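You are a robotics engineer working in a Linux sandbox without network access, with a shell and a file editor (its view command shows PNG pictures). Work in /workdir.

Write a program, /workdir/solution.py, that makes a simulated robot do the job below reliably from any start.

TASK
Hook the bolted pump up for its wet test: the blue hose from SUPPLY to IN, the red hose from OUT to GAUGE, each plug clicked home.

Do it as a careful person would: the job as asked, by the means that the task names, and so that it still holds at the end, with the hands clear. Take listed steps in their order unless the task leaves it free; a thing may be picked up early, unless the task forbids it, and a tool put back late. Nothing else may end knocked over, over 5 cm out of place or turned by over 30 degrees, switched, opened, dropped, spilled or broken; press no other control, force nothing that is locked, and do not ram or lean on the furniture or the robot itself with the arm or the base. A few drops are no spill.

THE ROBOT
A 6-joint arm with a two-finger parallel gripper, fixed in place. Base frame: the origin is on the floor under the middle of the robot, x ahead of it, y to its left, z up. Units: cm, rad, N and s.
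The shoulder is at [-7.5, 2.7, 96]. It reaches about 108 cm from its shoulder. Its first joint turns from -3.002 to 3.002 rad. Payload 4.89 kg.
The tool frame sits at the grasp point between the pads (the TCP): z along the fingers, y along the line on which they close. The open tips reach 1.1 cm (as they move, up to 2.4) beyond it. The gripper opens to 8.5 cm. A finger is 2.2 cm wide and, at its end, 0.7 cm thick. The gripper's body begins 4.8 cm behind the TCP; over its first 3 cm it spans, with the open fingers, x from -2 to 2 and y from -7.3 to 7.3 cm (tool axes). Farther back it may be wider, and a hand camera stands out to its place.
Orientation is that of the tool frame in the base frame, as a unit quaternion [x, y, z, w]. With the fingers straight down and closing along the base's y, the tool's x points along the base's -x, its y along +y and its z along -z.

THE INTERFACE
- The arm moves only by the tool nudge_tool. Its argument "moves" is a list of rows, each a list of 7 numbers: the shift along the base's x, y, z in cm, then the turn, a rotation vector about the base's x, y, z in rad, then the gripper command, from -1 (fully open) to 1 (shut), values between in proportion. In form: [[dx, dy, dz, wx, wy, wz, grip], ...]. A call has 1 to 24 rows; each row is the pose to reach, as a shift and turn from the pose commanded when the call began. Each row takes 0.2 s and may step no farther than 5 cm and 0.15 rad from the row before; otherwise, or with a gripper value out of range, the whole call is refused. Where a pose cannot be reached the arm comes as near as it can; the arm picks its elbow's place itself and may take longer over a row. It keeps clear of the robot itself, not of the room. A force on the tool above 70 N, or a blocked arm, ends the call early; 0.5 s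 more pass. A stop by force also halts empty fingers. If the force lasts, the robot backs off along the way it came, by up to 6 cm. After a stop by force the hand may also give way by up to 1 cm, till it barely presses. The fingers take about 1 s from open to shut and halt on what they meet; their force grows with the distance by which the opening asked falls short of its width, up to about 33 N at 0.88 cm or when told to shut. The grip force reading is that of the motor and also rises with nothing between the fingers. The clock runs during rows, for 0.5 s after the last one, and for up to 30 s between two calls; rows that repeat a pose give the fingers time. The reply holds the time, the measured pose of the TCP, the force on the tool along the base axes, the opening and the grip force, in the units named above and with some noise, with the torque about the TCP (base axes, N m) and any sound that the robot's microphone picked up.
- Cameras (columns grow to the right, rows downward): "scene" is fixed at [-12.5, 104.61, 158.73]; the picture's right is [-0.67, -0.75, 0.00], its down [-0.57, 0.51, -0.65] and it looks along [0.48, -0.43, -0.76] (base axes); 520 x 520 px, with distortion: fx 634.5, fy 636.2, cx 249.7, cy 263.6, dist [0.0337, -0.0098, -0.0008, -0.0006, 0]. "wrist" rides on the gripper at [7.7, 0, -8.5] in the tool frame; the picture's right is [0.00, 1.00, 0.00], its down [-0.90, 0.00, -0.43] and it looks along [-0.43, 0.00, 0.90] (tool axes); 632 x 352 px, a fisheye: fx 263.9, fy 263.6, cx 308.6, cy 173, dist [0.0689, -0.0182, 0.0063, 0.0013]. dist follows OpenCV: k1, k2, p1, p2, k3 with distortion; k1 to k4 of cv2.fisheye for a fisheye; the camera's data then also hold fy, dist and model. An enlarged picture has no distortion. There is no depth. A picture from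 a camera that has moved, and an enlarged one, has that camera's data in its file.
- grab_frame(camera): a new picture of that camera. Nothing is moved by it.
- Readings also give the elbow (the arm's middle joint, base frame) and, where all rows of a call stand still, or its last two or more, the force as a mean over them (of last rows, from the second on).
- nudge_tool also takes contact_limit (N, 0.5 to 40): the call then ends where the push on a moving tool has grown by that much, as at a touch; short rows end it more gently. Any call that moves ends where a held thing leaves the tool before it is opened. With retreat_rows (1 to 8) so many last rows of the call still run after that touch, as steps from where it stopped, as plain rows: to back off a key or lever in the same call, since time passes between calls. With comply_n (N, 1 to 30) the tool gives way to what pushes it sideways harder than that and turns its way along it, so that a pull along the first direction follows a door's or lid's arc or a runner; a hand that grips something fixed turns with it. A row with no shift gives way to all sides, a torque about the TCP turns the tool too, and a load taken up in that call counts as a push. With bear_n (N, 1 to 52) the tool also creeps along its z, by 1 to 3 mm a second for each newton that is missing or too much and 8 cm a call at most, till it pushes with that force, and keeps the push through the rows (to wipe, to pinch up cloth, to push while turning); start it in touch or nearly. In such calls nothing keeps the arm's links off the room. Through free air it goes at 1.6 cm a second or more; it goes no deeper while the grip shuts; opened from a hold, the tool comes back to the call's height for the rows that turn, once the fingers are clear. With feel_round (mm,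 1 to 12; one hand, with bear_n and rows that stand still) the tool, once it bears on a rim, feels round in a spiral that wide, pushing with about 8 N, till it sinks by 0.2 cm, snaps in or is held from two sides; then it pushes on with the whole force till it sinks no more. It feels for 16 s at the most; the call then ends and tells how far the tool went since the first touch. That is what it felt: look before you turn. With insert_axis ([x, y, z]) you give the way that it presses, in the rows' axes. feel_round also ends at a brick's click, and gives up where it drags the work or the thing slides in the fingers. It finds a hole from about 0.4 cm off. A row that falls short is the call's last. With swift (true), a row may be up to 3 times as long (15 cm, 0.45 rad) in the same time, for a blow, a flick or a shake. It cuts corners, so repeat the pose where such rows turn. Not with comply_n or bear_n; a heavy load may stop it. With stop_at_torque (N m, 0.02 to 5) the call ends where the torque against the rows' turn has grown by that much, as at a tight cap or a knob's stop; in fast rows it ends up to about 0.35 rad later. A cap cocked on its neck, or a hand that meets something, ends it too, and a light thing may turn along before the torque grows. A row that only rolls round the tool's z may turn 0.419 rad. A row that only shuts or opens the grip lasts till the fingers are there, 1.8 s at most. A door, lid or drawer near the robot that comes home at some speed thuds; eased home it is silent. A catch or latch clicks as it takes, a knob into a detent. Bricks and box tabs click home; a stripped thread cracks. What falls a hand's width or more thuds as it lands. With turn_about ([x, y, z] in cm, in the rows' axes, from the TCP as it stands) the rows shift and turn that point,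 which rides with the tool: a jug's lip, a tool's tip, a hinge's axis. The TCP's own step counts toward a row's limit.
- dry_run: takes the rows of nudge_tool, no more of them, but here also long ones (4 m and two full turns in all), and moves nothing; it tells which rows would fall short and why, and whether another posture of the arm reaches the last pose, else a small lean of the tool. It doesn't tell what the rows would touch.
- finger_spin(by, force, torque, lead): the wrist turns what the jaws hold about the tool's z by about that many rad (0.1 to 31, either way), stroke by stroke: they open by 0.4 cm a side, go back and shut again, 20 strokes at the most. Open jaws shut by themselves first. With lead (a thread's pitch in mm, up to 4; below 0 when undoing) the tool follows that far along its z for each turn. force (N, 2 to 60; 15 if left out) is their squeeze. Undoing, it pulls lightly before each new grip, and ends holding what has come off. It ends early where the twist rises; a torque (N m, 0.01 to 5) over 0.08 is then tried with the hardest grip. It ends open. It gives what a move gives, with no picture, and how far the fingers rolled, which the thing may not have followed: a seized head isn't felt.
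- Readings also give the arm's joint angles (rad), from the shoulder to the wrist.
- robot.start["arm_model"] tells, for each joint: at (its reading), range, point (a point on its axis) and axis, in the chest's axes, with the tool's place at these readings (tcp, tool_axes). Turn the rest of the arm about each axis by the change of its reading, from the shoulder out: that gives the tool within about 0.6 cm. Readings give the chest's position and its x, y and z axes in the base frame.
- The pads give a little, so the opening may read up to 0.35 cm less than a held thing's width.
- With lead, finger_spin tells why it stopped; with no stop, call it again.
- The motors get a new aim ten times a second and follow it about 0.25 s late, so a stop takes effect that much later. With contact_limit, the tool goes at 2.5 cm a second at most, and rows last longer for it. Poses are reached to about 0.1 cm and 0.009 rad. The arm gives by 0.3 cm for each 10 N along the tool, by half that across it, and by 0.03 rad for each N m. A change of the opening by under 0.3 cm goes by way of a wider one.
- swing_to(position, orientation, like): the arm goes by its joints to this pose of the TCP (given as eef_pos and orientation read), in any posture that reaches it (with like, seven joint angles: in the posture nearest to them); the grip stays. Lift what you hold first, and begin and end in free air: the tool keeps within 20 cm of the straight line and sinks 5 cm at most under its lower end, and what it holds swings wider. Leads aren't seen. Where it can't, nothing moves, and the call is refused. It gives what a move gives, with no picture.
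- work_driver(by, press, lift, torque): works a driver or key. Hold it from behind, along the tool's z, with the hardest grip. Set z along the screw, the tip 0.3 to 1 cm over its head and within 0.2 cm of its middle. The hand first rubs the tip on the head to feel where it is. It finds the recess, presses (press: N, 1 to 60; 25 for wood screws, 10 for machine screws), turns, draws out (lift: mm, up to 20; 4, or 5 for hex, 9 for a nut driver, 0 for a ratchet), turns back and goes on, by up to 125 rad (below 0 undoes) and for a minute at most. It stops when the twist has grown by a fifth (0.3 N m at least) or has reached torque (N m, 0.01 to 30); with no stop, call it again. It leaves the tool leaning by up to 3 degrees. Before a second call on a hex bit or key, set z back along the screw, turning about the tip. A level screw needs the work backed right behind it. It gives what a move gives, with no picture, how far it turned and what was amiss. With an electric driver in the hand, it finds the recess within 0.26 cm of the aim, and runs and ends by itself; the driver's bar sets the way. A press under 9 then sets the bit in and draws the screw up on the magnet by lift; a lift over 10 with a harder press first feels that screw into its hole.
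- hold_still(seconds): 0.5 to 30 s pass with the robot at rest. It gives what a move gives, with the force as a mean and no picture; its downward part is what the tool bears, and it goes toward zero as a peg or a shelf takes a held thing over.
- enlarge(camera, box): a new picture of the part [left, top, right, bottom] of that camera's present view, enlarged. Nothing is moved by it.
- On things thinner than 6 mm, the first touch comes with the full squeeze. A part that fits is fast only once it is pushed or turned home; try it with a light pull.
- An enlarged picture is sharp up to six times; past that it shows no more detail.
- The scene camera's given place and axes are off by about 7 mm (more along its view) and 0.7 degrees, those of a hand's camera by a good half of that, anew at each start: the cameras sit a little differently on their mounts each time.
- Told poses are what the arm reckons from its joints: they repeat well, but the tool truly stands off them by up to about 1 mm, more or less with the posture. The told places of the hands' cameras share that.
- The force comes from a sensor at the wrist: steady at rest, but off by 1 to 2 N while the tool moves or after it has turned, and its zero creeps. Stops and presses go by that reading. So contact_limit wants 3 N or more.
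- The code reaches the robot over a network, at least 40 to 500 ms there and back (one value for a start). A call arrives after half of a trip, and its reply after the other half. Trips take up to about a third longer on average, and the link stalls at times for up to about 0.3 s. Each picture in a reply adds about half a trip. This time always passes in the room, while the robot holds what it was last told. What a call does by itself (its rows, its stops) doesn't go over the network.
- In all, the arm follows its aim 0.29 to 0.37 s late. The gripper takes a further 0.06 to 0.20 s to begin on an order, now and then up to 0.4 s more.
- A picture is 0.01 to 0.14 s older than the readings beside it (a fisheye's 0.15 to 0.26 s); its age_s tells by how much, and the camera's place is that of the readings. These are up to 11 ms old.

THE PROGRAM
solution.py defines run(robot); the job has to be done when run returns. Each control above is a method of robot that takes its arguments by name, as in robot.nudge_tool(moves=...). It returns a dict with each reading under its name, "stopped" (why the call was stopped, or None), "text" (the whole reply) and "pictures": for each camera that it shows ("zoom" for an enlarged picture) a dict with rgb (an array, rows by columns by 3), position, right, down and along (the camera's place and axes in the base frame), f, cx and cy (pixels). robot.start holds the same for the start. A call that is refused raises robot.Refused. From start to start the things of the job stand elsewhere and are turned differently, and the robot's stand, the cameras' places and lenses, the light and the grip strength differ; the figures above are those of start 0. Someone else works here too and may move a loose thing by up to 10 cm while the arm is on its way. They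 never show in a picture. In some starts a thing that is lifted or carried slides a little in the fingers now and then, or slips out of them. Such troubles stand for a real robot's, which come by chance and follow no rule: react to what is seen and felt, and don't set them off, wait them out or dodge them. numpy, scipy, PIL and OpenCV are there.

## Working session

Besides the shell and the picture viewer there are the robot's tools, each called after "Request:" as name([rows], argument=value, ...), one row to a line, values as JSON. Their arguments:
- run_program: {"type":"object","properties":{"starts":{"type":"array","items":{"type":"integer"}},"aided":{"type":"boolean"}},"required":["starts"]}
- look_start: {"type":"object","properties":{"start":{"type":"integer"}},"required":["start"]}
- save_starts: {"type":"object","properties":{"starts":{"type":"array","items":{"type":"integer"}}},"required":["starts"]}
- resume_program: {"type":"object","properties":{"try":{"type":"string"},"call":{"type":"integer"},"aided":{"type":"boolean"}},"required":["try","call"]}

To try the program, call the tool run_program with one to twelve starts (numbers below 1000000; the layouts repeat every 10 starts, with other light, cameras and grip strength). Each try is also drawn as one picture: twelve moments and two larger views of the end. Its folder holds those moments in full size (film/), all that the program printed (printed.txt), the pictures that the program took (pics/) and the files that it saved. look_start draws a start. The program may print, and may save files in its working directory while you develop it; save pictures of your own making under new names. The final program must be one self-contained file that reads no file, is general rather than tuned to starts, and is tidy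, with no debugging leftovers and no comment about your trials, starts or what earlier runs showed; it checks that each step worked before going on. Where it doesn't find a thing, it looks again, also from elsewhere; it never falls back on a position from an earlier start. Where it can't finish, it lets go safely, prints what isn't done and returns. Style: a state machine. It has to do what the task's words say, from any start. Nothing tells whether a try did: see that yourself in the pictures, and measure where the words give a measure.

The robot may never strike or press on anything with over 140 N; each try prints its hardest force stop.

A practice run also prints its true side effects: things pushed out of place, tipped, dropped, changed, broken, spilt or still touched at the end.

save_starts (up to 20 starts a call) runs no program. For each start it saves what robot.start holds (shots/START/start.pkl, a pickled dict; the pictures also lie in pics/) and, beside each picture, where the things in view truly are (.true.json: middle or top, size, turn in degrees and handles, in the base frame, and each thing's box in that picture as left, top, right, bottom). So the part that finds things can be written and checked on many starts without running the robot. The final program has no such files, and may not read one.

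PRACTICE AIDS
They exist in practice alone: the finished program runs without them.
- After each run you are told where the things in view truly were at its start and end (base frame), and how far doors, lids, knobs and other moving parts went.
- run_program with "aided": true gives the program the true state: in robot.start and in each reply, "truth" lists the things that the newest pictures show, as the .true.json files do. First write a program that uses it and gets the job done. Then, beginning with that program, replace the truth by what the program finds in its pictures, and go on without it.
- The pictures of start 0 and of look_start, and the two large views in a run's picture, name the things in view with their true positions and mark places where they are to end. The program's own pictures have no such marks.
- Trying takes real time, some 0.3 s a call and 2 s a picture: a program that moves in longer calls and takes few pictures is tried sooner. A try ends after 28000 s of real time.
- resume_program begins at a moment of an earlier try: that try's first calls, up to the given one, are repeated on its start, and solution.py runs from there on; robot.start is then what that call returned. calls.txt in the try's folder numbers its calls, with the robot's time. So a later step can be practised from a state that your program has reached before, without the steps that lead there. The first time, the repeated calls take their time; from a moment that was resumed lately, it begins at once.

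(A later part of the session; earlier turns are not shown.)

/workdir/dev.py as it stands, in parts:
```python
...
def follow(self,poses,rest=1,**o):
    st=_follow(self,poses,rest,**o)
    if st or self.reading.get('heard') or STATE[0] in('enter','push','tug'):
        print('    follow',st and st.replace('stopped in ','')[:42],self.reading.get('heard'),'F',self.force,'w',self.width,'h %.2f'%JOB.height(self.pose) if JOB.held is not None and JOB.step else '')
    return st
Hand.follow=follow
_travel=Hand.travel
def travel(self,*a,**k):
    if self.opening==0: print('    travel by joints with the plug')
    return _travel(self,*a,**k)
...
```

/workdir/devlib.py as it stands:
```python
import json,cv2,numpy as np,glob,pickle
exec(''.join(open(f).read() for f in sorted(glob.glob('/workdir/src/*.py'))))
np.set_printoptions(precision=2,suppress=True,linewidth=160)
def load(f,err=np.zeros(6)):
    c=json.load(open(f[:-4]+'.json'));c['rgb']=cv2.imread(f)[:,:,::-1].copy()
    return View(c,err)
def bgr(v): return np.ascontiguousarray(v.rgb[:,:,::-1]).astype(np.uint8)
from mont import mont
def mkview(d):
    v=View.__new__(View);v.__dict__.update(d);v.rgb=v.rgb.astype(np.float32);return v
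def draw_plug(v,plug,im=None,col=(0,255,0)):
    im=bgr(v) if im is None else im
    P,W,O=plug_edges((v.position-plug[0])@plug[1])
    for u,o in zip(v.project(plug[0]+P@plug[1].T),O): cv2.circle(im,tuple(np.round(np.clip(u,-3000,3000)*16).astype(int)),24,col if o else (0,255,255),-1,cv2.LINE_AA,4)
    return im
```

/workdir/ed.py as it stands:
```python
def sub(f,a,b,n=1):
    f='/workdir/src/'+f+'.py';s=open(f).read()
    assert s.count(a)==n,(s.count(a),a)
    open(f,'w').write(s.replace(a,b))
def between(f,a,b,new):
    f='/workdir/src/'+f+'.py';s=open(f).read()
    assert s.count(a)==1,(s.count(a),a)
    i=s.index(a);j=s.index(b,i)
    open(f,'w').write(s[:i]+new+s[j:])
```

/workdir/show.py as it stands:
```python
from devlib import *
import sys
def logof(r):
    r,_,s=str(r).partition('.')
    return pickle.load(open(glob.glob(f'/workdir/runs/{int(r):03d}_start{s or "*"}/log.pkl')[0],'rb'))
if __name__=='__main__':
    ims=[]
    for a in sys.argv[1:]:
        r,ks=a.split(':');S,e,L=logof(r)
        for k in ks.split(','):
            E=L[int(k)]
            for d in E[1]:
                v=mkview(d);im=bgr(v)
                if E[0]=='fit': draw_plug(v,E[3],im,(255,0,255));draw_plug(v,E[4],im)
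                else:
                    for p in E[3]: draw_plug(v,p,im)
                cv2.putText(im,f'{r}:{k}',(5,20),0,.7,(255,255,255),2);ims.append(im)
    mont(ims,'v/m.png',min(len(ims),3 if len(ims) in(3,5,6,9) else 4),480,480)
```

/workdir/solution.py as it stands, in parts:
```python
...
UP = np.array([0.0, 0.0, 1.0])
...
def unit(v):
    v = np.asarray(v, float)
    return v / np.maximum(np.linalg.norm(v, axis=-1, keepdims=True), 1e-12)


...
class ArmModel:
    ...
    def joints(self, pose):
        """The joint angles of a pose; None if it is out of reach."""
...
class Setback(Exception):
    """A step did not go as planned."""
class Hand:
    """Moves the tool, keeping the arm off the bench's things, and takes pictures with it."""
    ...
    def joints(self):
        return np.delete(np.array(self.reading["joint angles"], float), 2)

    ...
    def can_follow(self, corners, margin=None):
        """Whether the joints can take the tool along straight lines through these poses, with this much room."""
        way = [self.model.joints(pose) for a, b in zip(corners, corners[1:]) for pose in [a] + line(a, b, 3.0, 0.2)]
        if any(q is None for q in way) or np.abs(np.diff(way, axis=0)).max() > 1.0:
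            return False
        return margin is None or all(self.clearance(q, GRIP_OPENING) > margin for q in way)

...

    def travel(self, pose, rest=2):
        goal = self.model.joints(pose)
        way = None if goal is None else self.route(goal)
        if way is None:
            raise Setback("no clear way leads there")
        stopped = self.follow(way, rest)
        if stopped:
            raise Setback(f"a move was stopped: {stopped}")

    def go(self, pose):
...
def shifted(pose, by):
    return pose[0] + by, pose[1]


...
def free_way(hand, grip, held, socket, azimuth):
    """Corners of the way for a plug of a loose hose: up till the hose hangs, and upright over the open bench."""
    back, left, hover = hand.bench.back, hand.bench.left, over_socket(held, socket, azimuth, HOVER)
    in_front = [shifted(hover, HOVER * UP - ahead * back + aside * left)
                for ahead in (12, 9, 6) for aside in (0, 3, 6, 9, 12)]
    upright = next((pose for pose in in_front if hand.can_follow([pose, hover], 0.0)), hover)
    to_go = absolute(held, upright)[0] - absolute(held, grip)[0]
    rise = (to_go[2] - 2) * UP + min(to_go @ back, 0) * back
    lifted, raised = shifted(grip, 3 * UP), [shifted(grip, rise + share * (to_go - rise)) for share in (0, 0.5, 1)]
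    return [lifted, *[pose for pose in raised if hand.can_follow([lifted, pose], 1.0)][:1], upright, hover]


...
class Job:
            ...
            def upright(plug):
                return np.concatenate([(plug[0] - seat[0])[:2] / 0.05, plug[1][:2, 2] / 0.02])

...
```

View /workdir/v/m.png

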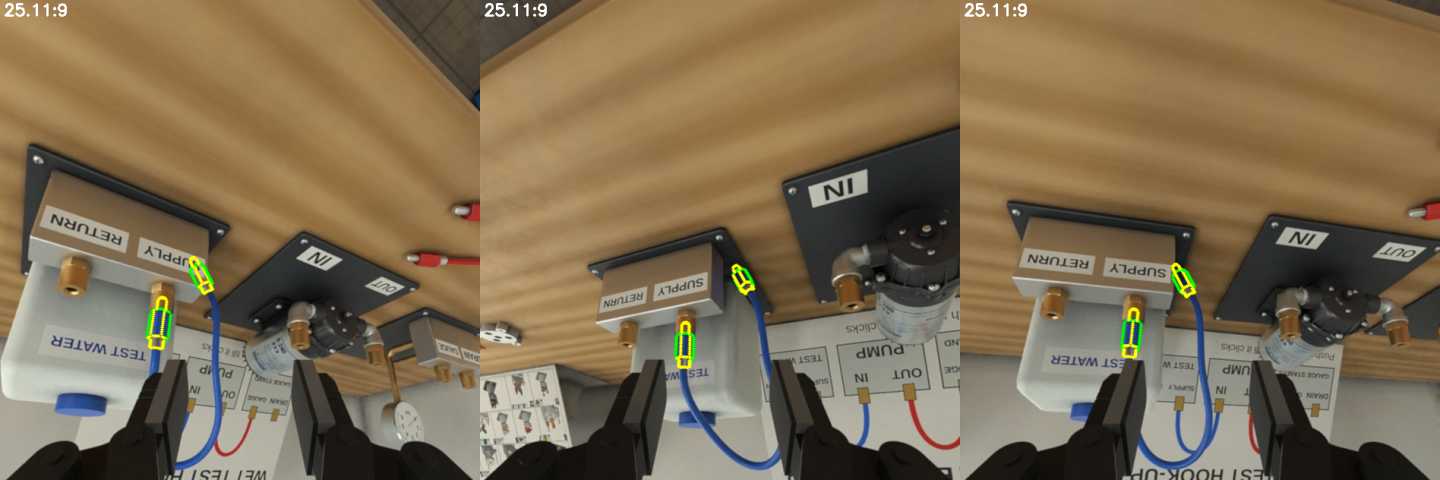

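```bash
cd /workdir && grep -n "red" runs/025_start12/dev.txt | head -3; awk '/red/{f=1} f' runs/025_start12/dev.txt | cut -c1-170 | head -70; echo ...; tail -60 runs/025_start12/dev.txt | cut -c1-170
```

```text
59:[223.2] find ('red', 'OUT')
61:[231.2] inspect ('red', 'OUT')
64:[242.6] grip ('red', 'OUT')
[223.2] find ('red', 'OUT')
    find#13 2 [28.91 81.03 74.86][-0.37 -0.93 -0.03] [36.39 78.08 74.86][-0.36 -0.93 -0.02]
[231.2] inspect ('red', 'OUT')
    fit#14 [36.35 77.99 74.88] [-0.36 -0.93  0.  ] d [-0.03 -0.09  0.02] shares [0.96 1.  ]
    plan cost 1.17 lean 120 tool [ 0.19  0.46 -0.87] az None None [35.73 62.74 77.01] cpu 4.8
[242.6] grip ('red', 'OUT')
    fit#15 [36.34 77.98 74.89] [-0.36 -0.93 -0.  ] d [-0.01 -0.01  0.  ] shares [0.96 1.   1.  ]
    held [-0.04 -0.    2.28] [ 0.87 -0.   -0.5 ] w 1.8
[255.0] relay ('red', 'OUT')
[265.1] find ('red', 'OUT')
    find#16 2 [35.88 64.46 74.86][-0.31 -0.95  0.01] [22.92 77.29 74.86][-0.89 -0.46 -0.01]
[271.7] inspect ('red', 'OUT')
    fit#17 [35.79 64.43 74.9 ] [-0.28 -0.96 -0.05] d [-0.09 -0.03  0.03] shares [1.   0.98]
    plan cost 0.86 lean 55 tool [-0.04 -0.53 -0.85] az 40 1.0 None cpu 4.7
[281.5] grip ('red', 'OUT')
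    fit#18 [35.75 64.43 74.96] [-0.29 -0.96 -0.04] d [-0.04  0.01  0.06] shares [1. 1. 1.]
    held [-0.    0.    2.47] [0.82 0.   0.58] w 1.89
[295.0] carry ('red', 'OUT')
DROP OUT carry [-11.  -9.  -2.] -0.0
CARRY: a move was stopped: injected drop
[302.0] recover ('red', 'OUT')
[305.8] find ('red', 'OUT')
    find#19 2 [23.12 76.82 74.86][-0.94 -0.35  0.02] [34.25 64.29 74.89][-0.54 -0.84 -0.01]
[312.3] inspect ('red', 'OUT')
    fit#20 [34.2  64.31 74.9 ] [-0.51 -0.86 -0.05] d [-0.05  0.02  0.01] shares [0.98 0.98]
    plan cost 1.09 lean 100 tool [ 0.12  0.18 -0.98] az None None [36.15 56.   76.93] cpu 7.8
[324.2] grip ('red', 'OUT')
    fit#21 [34.19 64.3  74.89] [-0.51 -0.86 -0.05] d [-0.   -0.   -0.01] shares [0.98 0.98 1.  ]
    held [ 0.07 -0.    1.93] [ 0.98 -0.   -0.17] w 1.8
[337.1] relay ('red', 'OUT')
[347.1] find ('red', 'OUT')
    find#22 2
    find#23 3 [19.59 75.4  74.86][-0.93 -0.12 -0.34]
    find#24 2 [35.36 56.27 74.86][-0.06 -1.    0.02]
[364.5] inspect ('red', 'OUT')
    fit#25 [35.36 56.28 74.76] [-0.05 -1.   -0.01] d [ 0.01  0.01 -0.1 ] shares [1. 1.]
    plan cost 1.09 lean 90 tool [ 0.01  0.01 -1.  ] az None None [35.98 54.11 76.78] cpu 11.5
[377.3] grip ('red', 'OUT')
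    fit#26 [35.34 56.25 74.8 ] [-0.05 -1.    0.01] d [-0.02 -0.03  0.03] shares [1. 1. 1.]
    held [0.2  0.   1.75] [1. 0. 0.] w 1.8
[392.1] relay ('red', 'OUT')
[401.4] find ('red', 'OUT')
    find#27 2
    find#28 3 [19.56 76.01 74.86][-0.94  0.05 -0.32]
    find#29 2 [35.29 54.23 74.86][-0.07 -1.    0.03]
[417.8] inspect ('red', 'OUT')
    fit#30 [35.27 54.25 74.76] [-0.06 -1.    0.  ] d [-0.01  0.02 -0.1 ] shares [1. 1.]
    plan cost 1.09 lean 90 tool [ 0.01 -0.   -1.  ] az None None [35.98 54.11 76.78] cpu 11.1
[430.3] grip ('red', 'OUT')
    fit#31 [35.26 54.27 74.8 ] [-0.05 -1.   -0.01] d [-0.01  0.02  0.04] shares [1. 1. 1.]
    held [0.17 0.   1.74] [1. 0. 0.] w 1.77
[445.2] relay ('red', 'OUT')
[454.1] find ('red', 'OUT')
    find#32 2
    find#33 3 [19.51 76.02 74.86][-0.95  0.05 -0.32]
    find#34 2 [35.35 54.22 74.86][-0.05 -1.   -0.03]
[470.6] inspect ('red', 'OUT')
    fit#35 [35.31 54.17 74.8 ] [-0.06 -1.    0.  ] d [-0.04 -0.04 -0.06] shares [1. 1.]
    plan cost 1.09 lean 90 tool [ 0.01 -0.   -1.  ] az None None [35.98 54.11 76.78] cpu 11.4
[483.7] grip ('red', 'OUT')
    fit#36 [35.27 54.17 74.86] [-0.06 -1.    0.01] d [-0.04 -0.    0.06] shares [1.   0.98 1.  ]
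    held [0.2  0.   1.72] [ 1. -0.  0.] w 1.8
[498.4] relay ('red', 'OUT')
[507.3] find ('red', 'OUT')
    find#37 2
    find#38 3 [19.53 76.03 74.86][-0.95  0.06 -0.32]
    find#39 2 [35.35 54.17 74.86][-0.05 -1.   -0.03]
[523.7] inspect ('red', 'OUT')
    fit#40 [35.34 54.17 74.76] [-0.05 -1.   -0.01] d [-0.01  0.01 -0.1 ] shares [1. 1.]
    plan cost 1.09 lean 90 tool [ 0.01  0.01 -1.  ] az None None [35.98 54.11 76.78] cpu 10.6
...
DROP GAUGE carry [-1. -4.  5.] -1.0
CARRY: a move was stopped: injected drop
[3088.6] recover ('red', 'GAUGE')
    follow row 4: the force on the tool changed by as None F [-0.5  2.9  7.2] w 0.65 h -5.39
[3099.2] find ('red', 'GAUGE')
    find#281 2 [44.7  79.13 76.72][ 0.   -0.39 -0.92] [45.91 73.05 86.23][-0.01 -0.05 -1.  ]
[3105.7] inspect ('red', 'GAUGE')
    fit#282 [44.8  79.16 76.68] [ 0.02 -0.38 -0.93] d [ 0.1   0.02 -0.04] shares [0.96 1.  ]
    plan cost 0.21 lean 50 tool [ 0.76 -0.1  -0.64] az 10 -1.0 None cpu 3.1
[3119.0] grip ('red', 'GAUGE')
    fit#283 [44.81 79.18 76.65] [ 0.02 -0.38 -0.93] d [ 0.    0.03 -0.03] shares [0.96 1.   0.98]
    held [-0.29 -0.    1.68] [0.76 0.   0.66] w 1.8
[3134.7] carry ('red', 'GAUGE')
[3140.6] align ('red', 'GAUGE')
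    held#284 [-0.29 -0.02  1.67] lean 50.4 share 1.00 w 1.8
ALIGN: the plug has slid so that the fingers would meet the socket
[3141.8] recover ('red', 'GAUGE')
[3157.1] find ('red', 'GAUGE')
    find#285 2 [44.65 79.07 76.74][-0.01 -0.4  -0.92] [45.96 73.03 86.2 ][-0.03 -0.04 -1.  ]
[3163.3] inspect ('red', 'GAUGE')
    fit#286 [44.77 79.09 76.67] [ 0.02 -0.38 -0.92] d [ 0.12  0.03 -0.07] shares [0.96 1.  ]
    plan cost 0.20 lean 50 tool [ 0.76 -0.11 -0.64] az 10 -1.0 None cpu 3.0
[3176.9] grip ('red', 'GAUGE')
    fit#287 [44.77 79.1  76.66] [ 0.02 -0.38 -0.92] d [-0.    0.01 -0.  ] shares [0.96 1.   0.98]
    held [-0.34 -0.    1.65] [0.75 0.01 0.66] w 1.8
[3192.0] carry ('red', 'GAUGE')
[3198.0] align ('red', 'GAUGE')
    held#288 [-0.38 -0.01  1.66] lean 50.5 share 0.97 w 1.8
ALIGN: the plug has slid so that the fingers would meet the socket
[3199.2] recover ('red', 'GAUGE')
[3214.6] find ('red', 'GAUGE')
    find#289 2 [45.9  73.04 86.22][-0.03 -0.03 -1.  ] [44.78 79.09 76.71][-0.02 -0.4  -0.92]
[3222.0] inspect ('red', 'GAUGE')
    fit#290 [44.87 79.1  76.68] [ 0.01 -0.39 -0.92] d [ 0.08  0.01 -0.03] shares [0.96 1.  ]
    plan cost 0.19 lean 50 tool [ 0.76 -0.13 -0.64] az 10 -1.0 None cpu 2.5
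[3236.0] grip ('red', 'GAUGE')
    fit#291 [44.87 79.1  76.67] [ 0.01 -0.39 -0.92] d [ 0.    0.01 -0.01] shares [0.96 1.   0.98]
    held [-0.28 -0.    1.66] [0.76 0.01 0.65] w 1.8
[3251.1] carry ('red', 'GAUGE')
[3256.9] align ('red', 'GAUGE')
    held#292 [-0.28 -0.02  1.66] lean 50.7 share 0.97 w 1.8
ALIGN: the plug has slid so that the fingers would meet the socket
[3258.2] recover ('red', 'GAUGE')
[3273.1] find ('red', 'GAUGE')
    find#293 2 [44.81 79.02 76.72][-0.02 -0.42 -0.91] [45.94 73.05 86.23][-0.02 -0.05 -1.  ]
[3281.1] inspect ('red', 'GAUGE')
    fit#294 [44.9  79.06 76.66] [ 0.01 -0.39 -0.92] d [ 0.08  0.04 -0.06] shares [0.96 1.  ]
    plan cost 0.20 lean 50 tool [ 0.76 -0.14 -0.64] az 10 -1.0 None cpu 2.3
[3294.5] grip ('red', 'GAUGE')
    fit#295 [44.9  79.06 76.64] [ 0.   -0.4  -0.92] d [ 0.    0.   -0.02] shares [0.96 1.   0.98]
    held [-0.3  -0.    1.69] [0.76 0.01 0.65] w 1.8
[3309.2] carry ('red', 'GAUGE')
[3315.4] align ('red', 'GAUGE')
    held#296 [-0.28 -0.02  1.7 ] lean 50.7 share 1.00 w 1.8
ALIGN: the plug has slid so that the fingers would meet the socket
[3316.6] recover ('red', 'GAUGE')
blue plug in SUPPLY: clicked home
blue plug in IN: clicked home
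red plug in OUT: clicked home
red plug in GAUGE: NOT DONE
```

View /workdir/runs/025_start12/film.png

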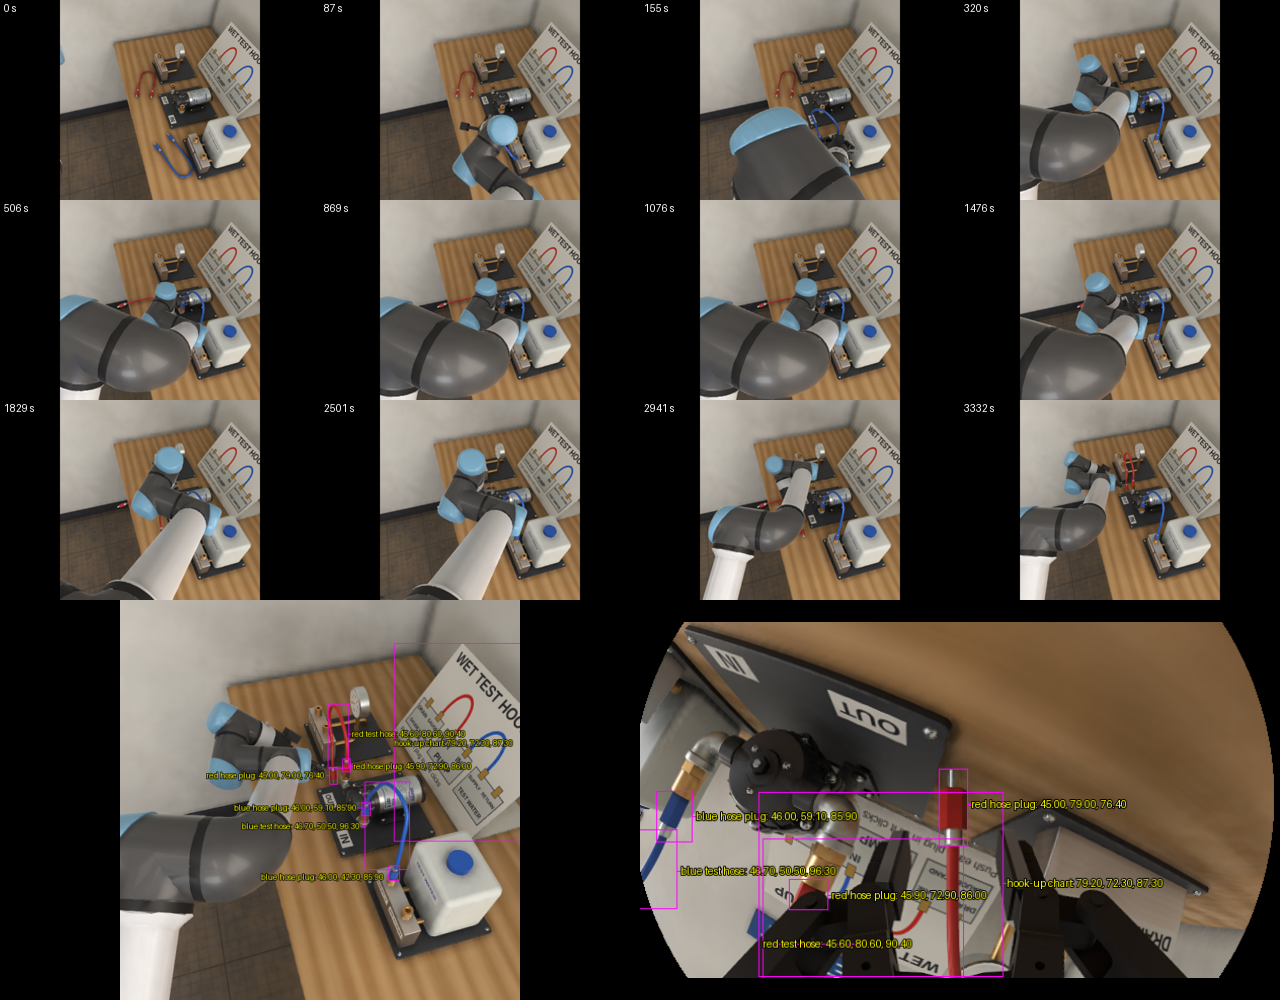

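```bash
cd /workdir && grep -n -B12 -A8 "fell short" runs/025_start12/dev.txt | cut -c1-170 | head -60; echo ======; grep -n "follow [a-z]\|held \[\|^[A-Z]" runs/025_start18/dev.txt | cut -c1-170 | head -60
```

```text
635-    held [-0.32  0.    2.38] [0.5  0.   0.87] w 1.83
636-[2948.3] carry ('red', 'OUT')
637-[2959.5] align ('red', 'OUT')
638-    held#272 [-0.4   0.05  2.91] lean 45.1 share 0.91 w 1.83
639-    held#273 [-0.5   0.04  3.05] lean 39.7 share 0.91 w 1.83
640-    held#274 [-0.5  -0.04  3.03] lean 38.2 share 0.91 w 1.8
641-[2969.5] enter ('red', 'OUT')
642-    follow row 16: the force on the tool changed by a None F [ 0.2 -0.4  1.4] w 1.8 h 0.97
643-[2976.4] push ('red', 'OUT')
644-    follow None None F [ 1.78 -3.97 15.68] w 1.8 h 0.33
645-    follow None None F [ 1.56 -4.14 18.72] w 1.8 h 0.33
646-    follow None None F [-0.34 -4.46 23.94] w 1.8 h 0.30
647:    follow the arm fell short None F [-0.39 -4.98 27.27] w 1.8 h 0.25
648:PUSH: a move was stopped: the arm fell short
649-[2984.7] recover ('red', 'OUT')
650:    follow the arm fell short None F [-0.7 -0.1 -0.4] w 4.25 
651:RECOVER: a move was stopped: the arm fell short
652-[2989.6] recover ('red', 'OUT')
653-[2992.9] find ('red', 'OUT')
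654-    find#275 2 [45.84 73.18 86.87][ 0.08 -0.05 -1.  ] [44.5  80.27 76.72][ 0.11 -0.31 -0.94]
655-[3000.8] inspect ('red', 'OUT')
656-    fit#276 [45.83 73.   86.9 ] [ 0.08 -0.04 -1.  ] d [-0.01 -0.18  0.03] shares [0.91 0.94]
657-    plan cost 0.03 lean 50 tool [-0.6   0.37 -0.71] az 148 1 None cpu 1.9
658-[3010.2] grip ('red', 'OUT')
659-    fit#277 [45.83 72.98 86.87] [ 0.09 -0.04 -1.  ] d [-0.01 -0.02 -0.03] shares [0.91 0.97 0.84]
======
11:    held [-0.18 -0.    2.41] [0.77 0.   0.64] w 1.81
13:DROP SUPPLY carry [-12.   0.   7.] -1.0
15:CARRY: a move was stopped: injected drop
34:    follow row 12: the force on the tool changed by a None F [-1.6  0.9  1.9] w 4.16 
35:    held [-0.2  -0.    2.94] [ 0.77 -0.    0.64] w 1.81
57:    held [0.13 0.   2.01] [ 0.76 -0.    0.64] w 1.81
59:DROP IN carry [ -6. -11.   5.] -1.0
60:CARRY: a move was stopped: injected drop
69:    held [0.08 0.   2.05] [0.77 0.   0.64] w 1.81
71:CARRY: the fingers hold no plug: they are 0.65 cm apart
73:    follow row 7: the force on the tool changed by as None F [ 2.6  1.  12.9] w 0.68 h -6.67
81:    held [-0.34 -0.    1.66] [ 0.75 -0.02  0.66] w 1.6
85:ALIGN: the plug has slid so that the fingers would meet the socket
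94:    held [-0.38  0.    1.66] [ 0.75 -0.02  0.66] w 1.56
98:ALIGN: the plug has slid so that the fingers would meet the socket
107:    held [-0.34  0.    1.66] [ 0.75 -0.02  0.66] w 1.56
111:ALIGN: the plug has slid so that the fingers would meet the socket
```

```bash
cd /workdir && for s in 13 19 15 16; do echo == $s; grep -n -A9 "DROP" runs/025_start$s/dev.txt | cut -c1-150 | tail -10; done
```

```text
== 13
13:DROP SUPPLY carry [-13.   2.   7.] -0.9
14-    follow None thud F [-0.27  3.76 -2.36] w 2.65 h 5.44
15-CARRY: a move was stopped: injected drop
16-[128.0] recover ('blue', 'SUPPLY')
17-[132.3] find ('blue', 'SUPPLY')
18-    find#3 2
19-    find#4 3
20-    find#5 2
21-    find#6 3
22-    find#7 2
== 19
13:DROP SUPPLY carry [-13.   4.   7.] -0.9
14-    follow None thud F [-1.38  6.41  1.12] w 2.55 h 5.45
15-CARRY: a move was stopped: injected drop
16-[ 93.9] recover ('blue', 'SUPPLY')
17-[ 97.7] find ('blue', 'SUPPLY')
18-    find#3 2
19-    find#4 3
20-    follow the arm fell short None F [-1.9  7.6  1.9] w 4.23 
21-FIND: a move was stopped: the arm fell short
22-[114.2] recover ('blue', 'SUPPLY')
== 15
91:DROP OUT carry [-12.   0.   7.] -1.0
92-    follow None thud F [-2.31  0.16  3.87] w 2.55 h 5.96
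93-CARRY: a move was stopped: injected drop
94-[399.0] recover ('red', 'OUT')
95-[403.0] find ('red', 'OUT')
96-    find#24 2 [30.88 85.54 74.75][-0.1  -0.99 -0.02]
97-    find#25 3 [30.89 85.54 74.75][-0.09 -1.   -0.03]
98-    find#26 2 [30.92 85.59 74.75][-0.09 -1.   -0.  ]
99-    find#27 3 [30.93 85.61 74.75][-0.09 -1.   -0.01] [33.94 85.39 74.75][-0.46 -0.89  0.01]
100-[426.5] inspect ('red', 'OUT')
== 16
47:DROP IN carry [ -7. -10.   5.] -1.0
48-CARRY: a move was stopped: injected drop
49-[209.2] recover ('blue', 'IN')
50-[218.5] find ('blue', 'IN')
51-    find#11 2 [50.92 37.56 86.13][-0.02 -0.02 -1.  ] [49.69 44.86 76.75][ 0.45 -0.09 -0.89]
52-[224.8] inspect ('blue', 'IN')
53-INSPECT: the fingers can't get at the blue plug
54-[224.8] recover ('blue', 'IN')
55-[231.1] find ('blue', 'IN')
56-    find#12 2 [50.95 37.46 86.12][-0.03 -0.04 -1.  ] [49.69 44.85 76.78][ 0.44 -0.09 -0.9 ]
```

```bash
cd /workdir && python show.py 25.13:4 25.19:4 25.15:27
```

```text
(no output)
```

View /workdir/v/m.png

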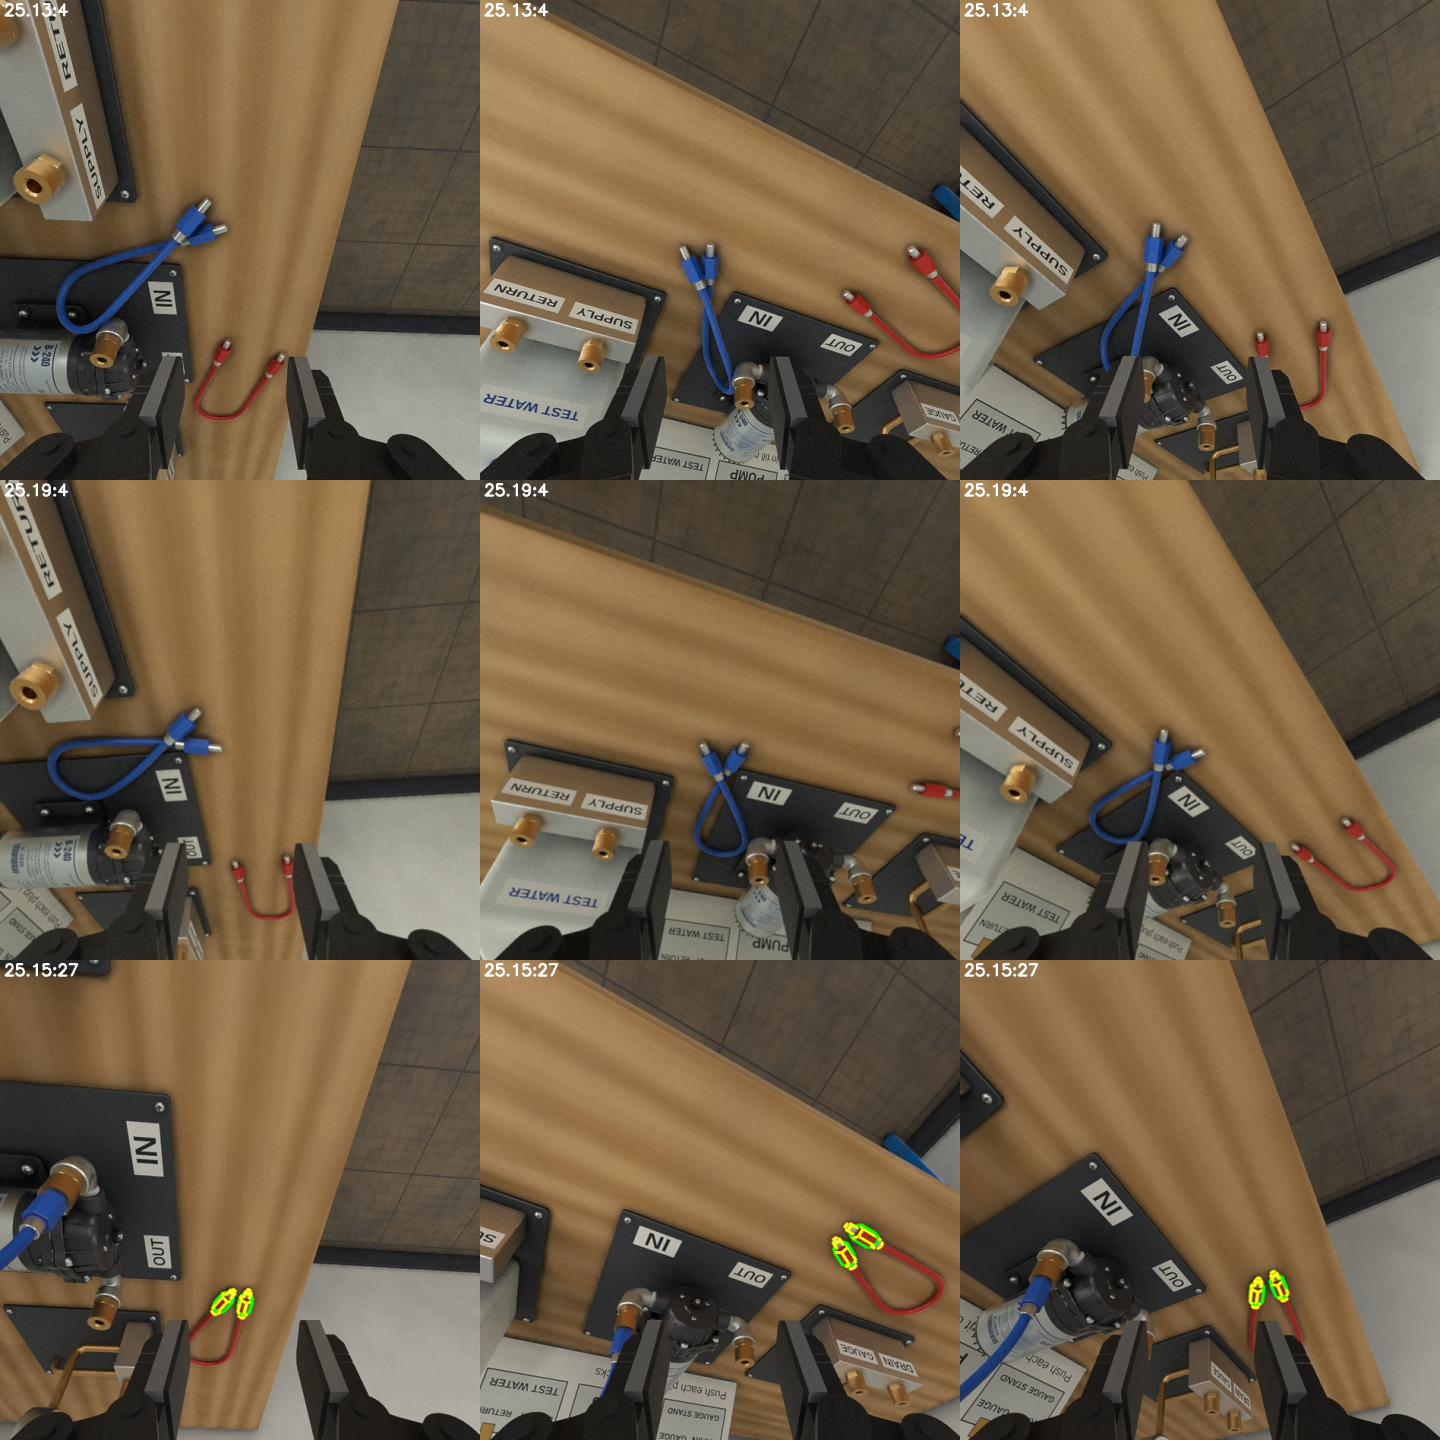

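```bash
cd /workdir && python - <<'E'
from ed import *
sub('f_hand','''        stopped = self.follow(way, rest)
        if stopped:
            raise Setback(f"a move was stopped: {stopped}")
''','''        stopped = self.follow(way, rest=2)
        if stopped:
            raise Setback(f"a move was stopped: {stopped}")
        self.aim = self.pose                # at rest in free air the tool stands where it was told to
''')
sub('f_hand','def travel(self, pose, rest=2):','def travel(self, pose):')
E
python - <<'E'
s=open('/workdir/dev.py').read()
s=s.replace("""    return st
Hand.follow=follow""","""    if st=='the arm fell short':
        print('    TEXT',self.reading['text'][:400].replace('\\n',' | '),'\\n    goal',poses[-1][0],self.model.joints(poses[-1]),'now',self.joints,'rows',len(poses))
    return st
Hand.follow=follow""")
open('/workdir/dev.py','w').write(s)
E
cat src/*.py dev.py film.py > solution.py; echo "FILMED=('SUPPLY',)" >> solution.py
```

```text
(no output)
```

Request:
run_program(starts=[11,14], aided=true)

```text
start 11: the program ran to its end; ended at 128 s after 82 calls; force stops 0; side effects: none; picture: runs/026_start11/film.png
truly, at the start (base frame, cm): blue test hose middle [34.0, 33.1, 74.5]; blue hose plug middle [27.3, 40.8, 74.8], turned 48.0 degrees; blue hose plug middle [33.8, 45.5, 74.8], turned 50.0 degrees; red test hose middle [22.1, 74.0, 74.5]; red hose plug middle [22.8, 62.5, 74.8], turned 34.0 degrees; red hose plug middle [30.1, 65.7, 74.8], turned 34.0 degrees; piston middle [37.0, 2.4, 74.8], turned -90.0 degrees; piston middle [37.0, -2.3, 74.8], turned -90.0 degrees
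truly, at the end (base frame, cm): blue test hose middle [45.5, 42.5, 90.6]; blue hose plug middle [41.0, 37.3, 85.9], turned 59.0 degrees; blue hose plug middle [44.4, 44.2, 76.4], turned 8.0 degrees; red test hose middle [22.1, 74.0, 74.5]; red hose plug middle [22.8, 62.5, 74.8], turned 34.0 degrees; red hose plug middle [30.1, 65.7, 74.8], turned 34.0 degrees; wobble plate middle [28.0, -4.0, 74.6], turned -90.0 degrees; valve plate middle [48.7, -5.0, 74.7], turned -90.0 degrees; hook-up chart middle [74.7, 57.4, 87.3], turned -92.0 degrees
blue plug in IN: NOT DONE
red plug in OUT: NOT DONE
red plug in GAUGE: NOT DONE

start 14: the program ran to its end; ended at 139 s after 90 calls; force stops 0; side effects: none; picture: runs/026_start14/film.png
truly, at the start (base frame, cm): blue test hose middle [31.1, 32.8, 74.5]; blue hose plug middle [26.9, 43.6, 74.8], turned 11.0 degrees; blue hose plug middle [34.9, 43.8, 74.8], turned 12.0 degrees; red test hose middle [28.7, 77.5, 74.5]; red hose plug middle [23.6, 67.1, 74.8], turned 4.0 degrees; red hose plug middle [31.5, 66.2, 74.8], turned 4.0 degrees; hook-up chart middle [73.9, 66.2, 87.3], turned -92.0 degrees
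truly, at the end (base frame, cm): blue test hose middle [35.2, 42.9, 90.8]; blue hose plug middle [41.0, 37.3, 86.0], turned 55.0 degrees; blue hose plug middle [34.7, 42.9, 76.5], turned 48.0 degrees; red test hose middle [28.7, 77.5, 74.5]; red hose plug middle [23.6, 67.1, 74.8], turned 4.0 degrees; red hose plug middle [31.5, 66.2, 74.8], turned 4.0 degrees
blue plug in IN: NOT DONE
red plug in OUT: NOT DONE
red plug in GAUGE: NOT DONE
```

View /workdir/runs/026_start11/carry.png

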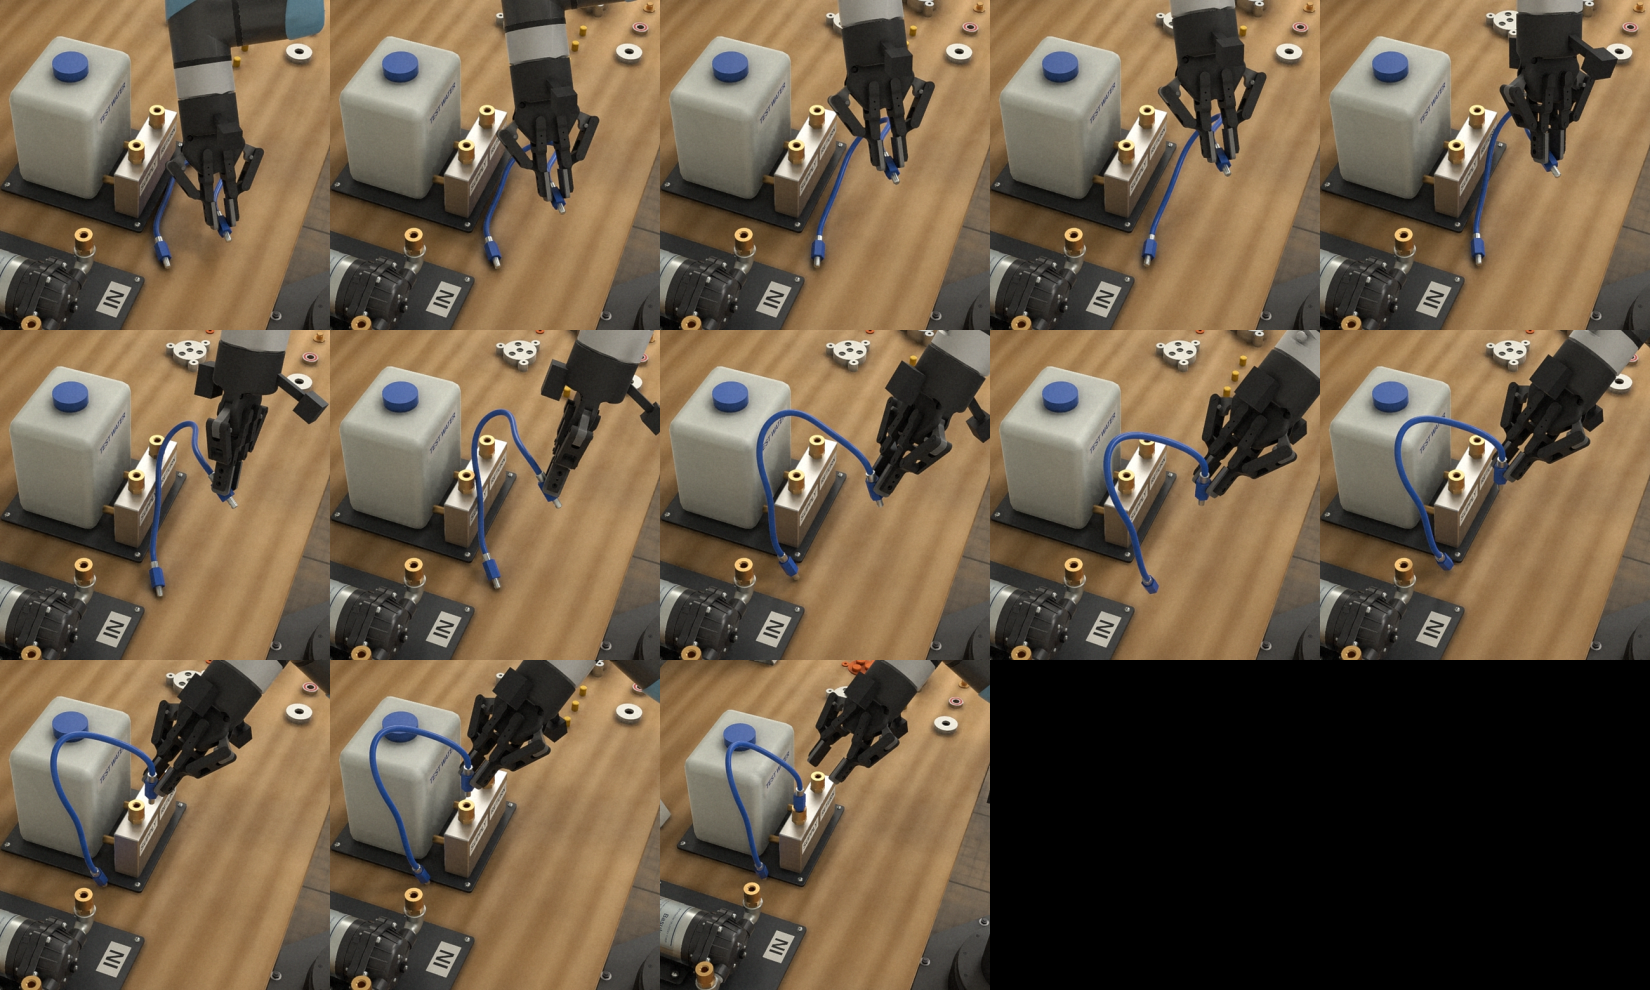

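```bash
cd /workdir && sed -n 8,40p runs/026_start11/dev.txt | cut -c1-170
```

```text
    plan cost 0.11 lean 50 tool [-0.37  0.53 -0.76] az 60 1.0 None cpu 2.9
[ 70.1] grip ('blue', 'SUPPLY')
    fit#2 [27.36 40.61 74.73] [-0.59  0.81  0.02] d [-0.03 -0.    0.04] shares [0.91 0.98 0.98]
    held [-0.23  0.    2.38] [0.76 0.   0.64] w 1.81
[ 83.6] carry ('blue', 'SUPPLY')
    0 [-14.   3.  -7.] axis [-0.58  0.81  0.  ] y [0.81 0.58 0.01] [0.38 0.33 2.42 2.55 0.89 1.25]
    1 [-14.   3.  -1.] axis [-0.58  0.81  0.  ] y [0.81 0.58 0.01] [0.38 0.16 2.38 2.35 0.89 1.25]
    2 [-14.   3.   4.] axis [-0.58  0.81  0.  ] y [0.81 0.58 0.01] [0.38 0.02 2.33 2.15 0.89 1.25]
    3 [-14.   3.   5.] axis [-0.58  0.81  0.  ] y [0.81 0.58 0.01] [ 0.38 -0.01  2.31  2.1   0.89  1.25]
    4 [-13.   4.   5.] axis [-0.75  0.61 -0.24] y [0.56 0.79 0.27] [ 0.47 -0.06  2.33  2.29  1.05  1.03]
    5 [-13.   4.   6.] axis [-0.77  0.38 -0.51] y [0.17 0.89 0.41] [ 0.56 -0.09  2.39  2.52  1.19  0.77]
    6 [-12.   5.   6.] axis [-0.63  0.18 -0.76] y [-0.25  0.87  0.41] [ 0.62 -0.1   2.48  2.81  1.29  0.46]
    7 [-12.   5.   7.] axis [-0.35  0.04 -0.94] y [-0.62  0.74  0.26] [ 0.65 -0.04  2.58  3.18  1.32  0.12]
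    8 [-12.   6.   7.] axis [ 0.  0. -1.] y [-0.87  0.5  -0.  ] [ 0.62  0.1   2.67  3.6   1.25 -0.29]
    9 [-7.  4.  6.] axis [ 0.  0. -1.] y [-0.87  0.5  -0.  ] [ 0.45  0.15  2.68  3.6   1.12 -0.42]
    10 [-2.  1.  5.] axis [ 0.  0. -1.] y [-0.86  0.5  -0.  ] [ 0.3   0.2   2.65  3.57  1.02 -0.54]
    11 [-0. -0.  4.] axis [ 0.  0. -1.] y [-0.86  0.5  -0.  ] [ 0.23  0.23  2.63  3.55  0.98 -0.6 ]
[104.8] align ('blue', 'SUPPLY')
    held#3 [-0.15  0.08  2.44] lean 50.4 share 0.90 w 1.81
    held#4 [-0.14 -0.    2.43] lean 51.0 share 0.83 w 1.81
[110.7] enter ('blue', 'SUPPLY')
    follow None None F [-1.1  2.9  3.4] w 1.81 h 0.65
[116.7] push ('blue', 'SUPPLY')
    follow None snap F [-1.19  4.05 13.52] w 1.81 h -0.04
[119.3] tug ('blue', 'SUPPLY')
    follow None None F [-0.41  3.65  0.67] w 1.81 h -0.04
    follow None None F [ 2.19  3.99 -7.61] w 1.81 h -0.04
    follow None None F [ 1.7  3.8 -0.1] w 1.81 h -0.04
[123.8] release ('blue', 'SUPPLY')
blue plug in SUPPLY: clicked home
blue plug in IN: NOT DONE
red plug in OUT: NOT DONE
red plug in GAUGE: NOT DONE
```

```bash
cd /workdir && python - <<'E'
from ed import *
sub('g_plan','''    return [lifted, *[pose for pose in raised if hand.can_follow([lifted, pose], 1.0)][:1], upright, hover]
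''','''    lowered = [shifted(upright, -by * UP) for by in (10, 8, 6, 4)]
    near = shifted(hover, 3 * unit((upright[0] - hover[0]) * [1, 1, 0]) - UP)
    return [lifted, *[pose for pose in raised if hand.can_follow([lifted, pose], 1.0)][:1], upright,
            *[pose for pose in lowered if hand.can_follow([upright, pose, near], 0.0)][:1], near, hover]
''')
E
cat src/*.py dev.py film.py > solution.py; echo "FILMED=('SUPPLY',)" >> solution.py
```

```text
(no output)
```

Request:
run_program(starts=[11,14,13], aided=true)

```text
start 11: the program ran to its end; ended at 134 s after 88 calls; force stops 0; side effects: none; picture: runs/027_start11/film.png
truly, at the start (base frame, cm): blue test hose middle [34.0, 33.1, 74.5]; blue hose plug middle [27.3, 40.8, 74.8], turned 48.0 degrees; blue hose plug middle [33.8, 45.5, 74.8], turned 50.0 degrees; red test hose middle [22.1, 74.0, 74.5]; red hose plug middle [22.8, 62.5, 74.8], turned 34.0 degrees; red hose plug middle [30.1, 65.7, 74.8], turned 34.0 degrees; piston middle [37.0, 2.4, 74.8], turned -90.0 degrees; piston middle [37.0, -2.3, 74.8], turned -90.0 degrees
truly, at the end (base frame, cm): blue test hose middle [45.6, 42.6, 90.7]; blue hose plug middle [41.0, 37.3, 85.9], turned 58.0 degrees; blue hose plug middle [45.0, 44.2, 76.4], turned 9.0 degrees; red test hose middle [22.1, 74.0, 74.5]; red hose plug middle [22.8, 62.5, 74.8], turned 34.0 degrees; red hose plug middle [30.1, 65.7, 74.8], turned 34.0 degrees; wobble plate middle [28.0, -4.0, 74.6], turned -90.0 degrees; valve plate middle [48.7, -5.0, 74.7], turned -90.0 degrees; hook-up chart middle [74.7, 57.4, 87.3], turned -92.0 degrees
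blue plug in IN: NOT DONE
red plug in OUT: NOT DONE
red plug in GAUGE: NOT DONE

start 14: the program ran to its end; ended at 140 s after 90 calls; force stops 0; side effects: none; picture: runs/027_start14/film.png
truly, at the start (base frame, cm): blue test hose middle [31.1, 32.8, 74.5]; blue hose plug middle [26.9, 43.6, 74.8], turned 11.0 degrees; blue hose plug middle [34.9, 43.8, 74.8], turned 12.0 degrees; red test hose middle [28.7, 77.5, 74.5]; red hose plug middle [23.6, 67.1, 74.8], turned 4.0 degrees; red hose plug middle [31.5, 66.2, 74.8], turned 4.0 degrees; hook-up chart middle [73.9, 66.2, 87.3], turned -92.0 degrees
truly, at the end (base frame, cm): blue test hose middle [37.5, 44.4, 90.8]; blue hose plug middle [41.0, 37.3, 85.9], turned 29.0 degrees; blue hose plug middle [36.3, 44.3, 76.5], turned 31.0 degrees; red test hose middle [28.7, 77.5, 74.5]; red hose plug middle [23.6, 67.1, 74.8], turned 4.0 degrees; red hose plug middle [31.5, 66.2, 74.8], turned 4.0 degrees
blue plug in IN: NOT DONE
red plug in OUT: NOT DONE
red plug in GAUGE: NOT DONE

start 13: the program ran to its end; ended at 189 s after 94 calls; force stops 0; side effects: none; picture: runs/027_start13/film.png
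truly, at the start (base frame, cm): blue test hose middle [31.6, 48.9, 74.5]; blue hose plug middle [23.0, 56.7, 74.8], turned 37.0 degrees; blue hose plug middle [30.1, 60.4, 74.8], turned 38.0 degrees; red test hose middle [29.5, 80.7, 74.5]; red hose plug middle [22.3, 71.6, 74.8], turned -8.0 degrees; red hose plug middle [29.9, 69.1, 74.8], turned -8.0 degrees
truly, at the end (base frame, cm): blue test hose middle [38.5, 50.1, 90.5]; blue hose plug middle [41.0, 42.4, 85.9], turned 31.0 degrees; blue hose plug middle [36.6, 48.8, 76.5], turned 22.0 degrees; red test hose middle [29.5, 80.7, 74.5]; red hose plug middle [22.3, 71.6, 74.8], turned -8.0 degrees; red hose plug middle [29.9, 69.1, 74.8], turned -8.0 degrees
blue plug in IN: NOT DONE
red plug in OUT: NOT DONE
red plug in GAUGE: NOT DONE
```

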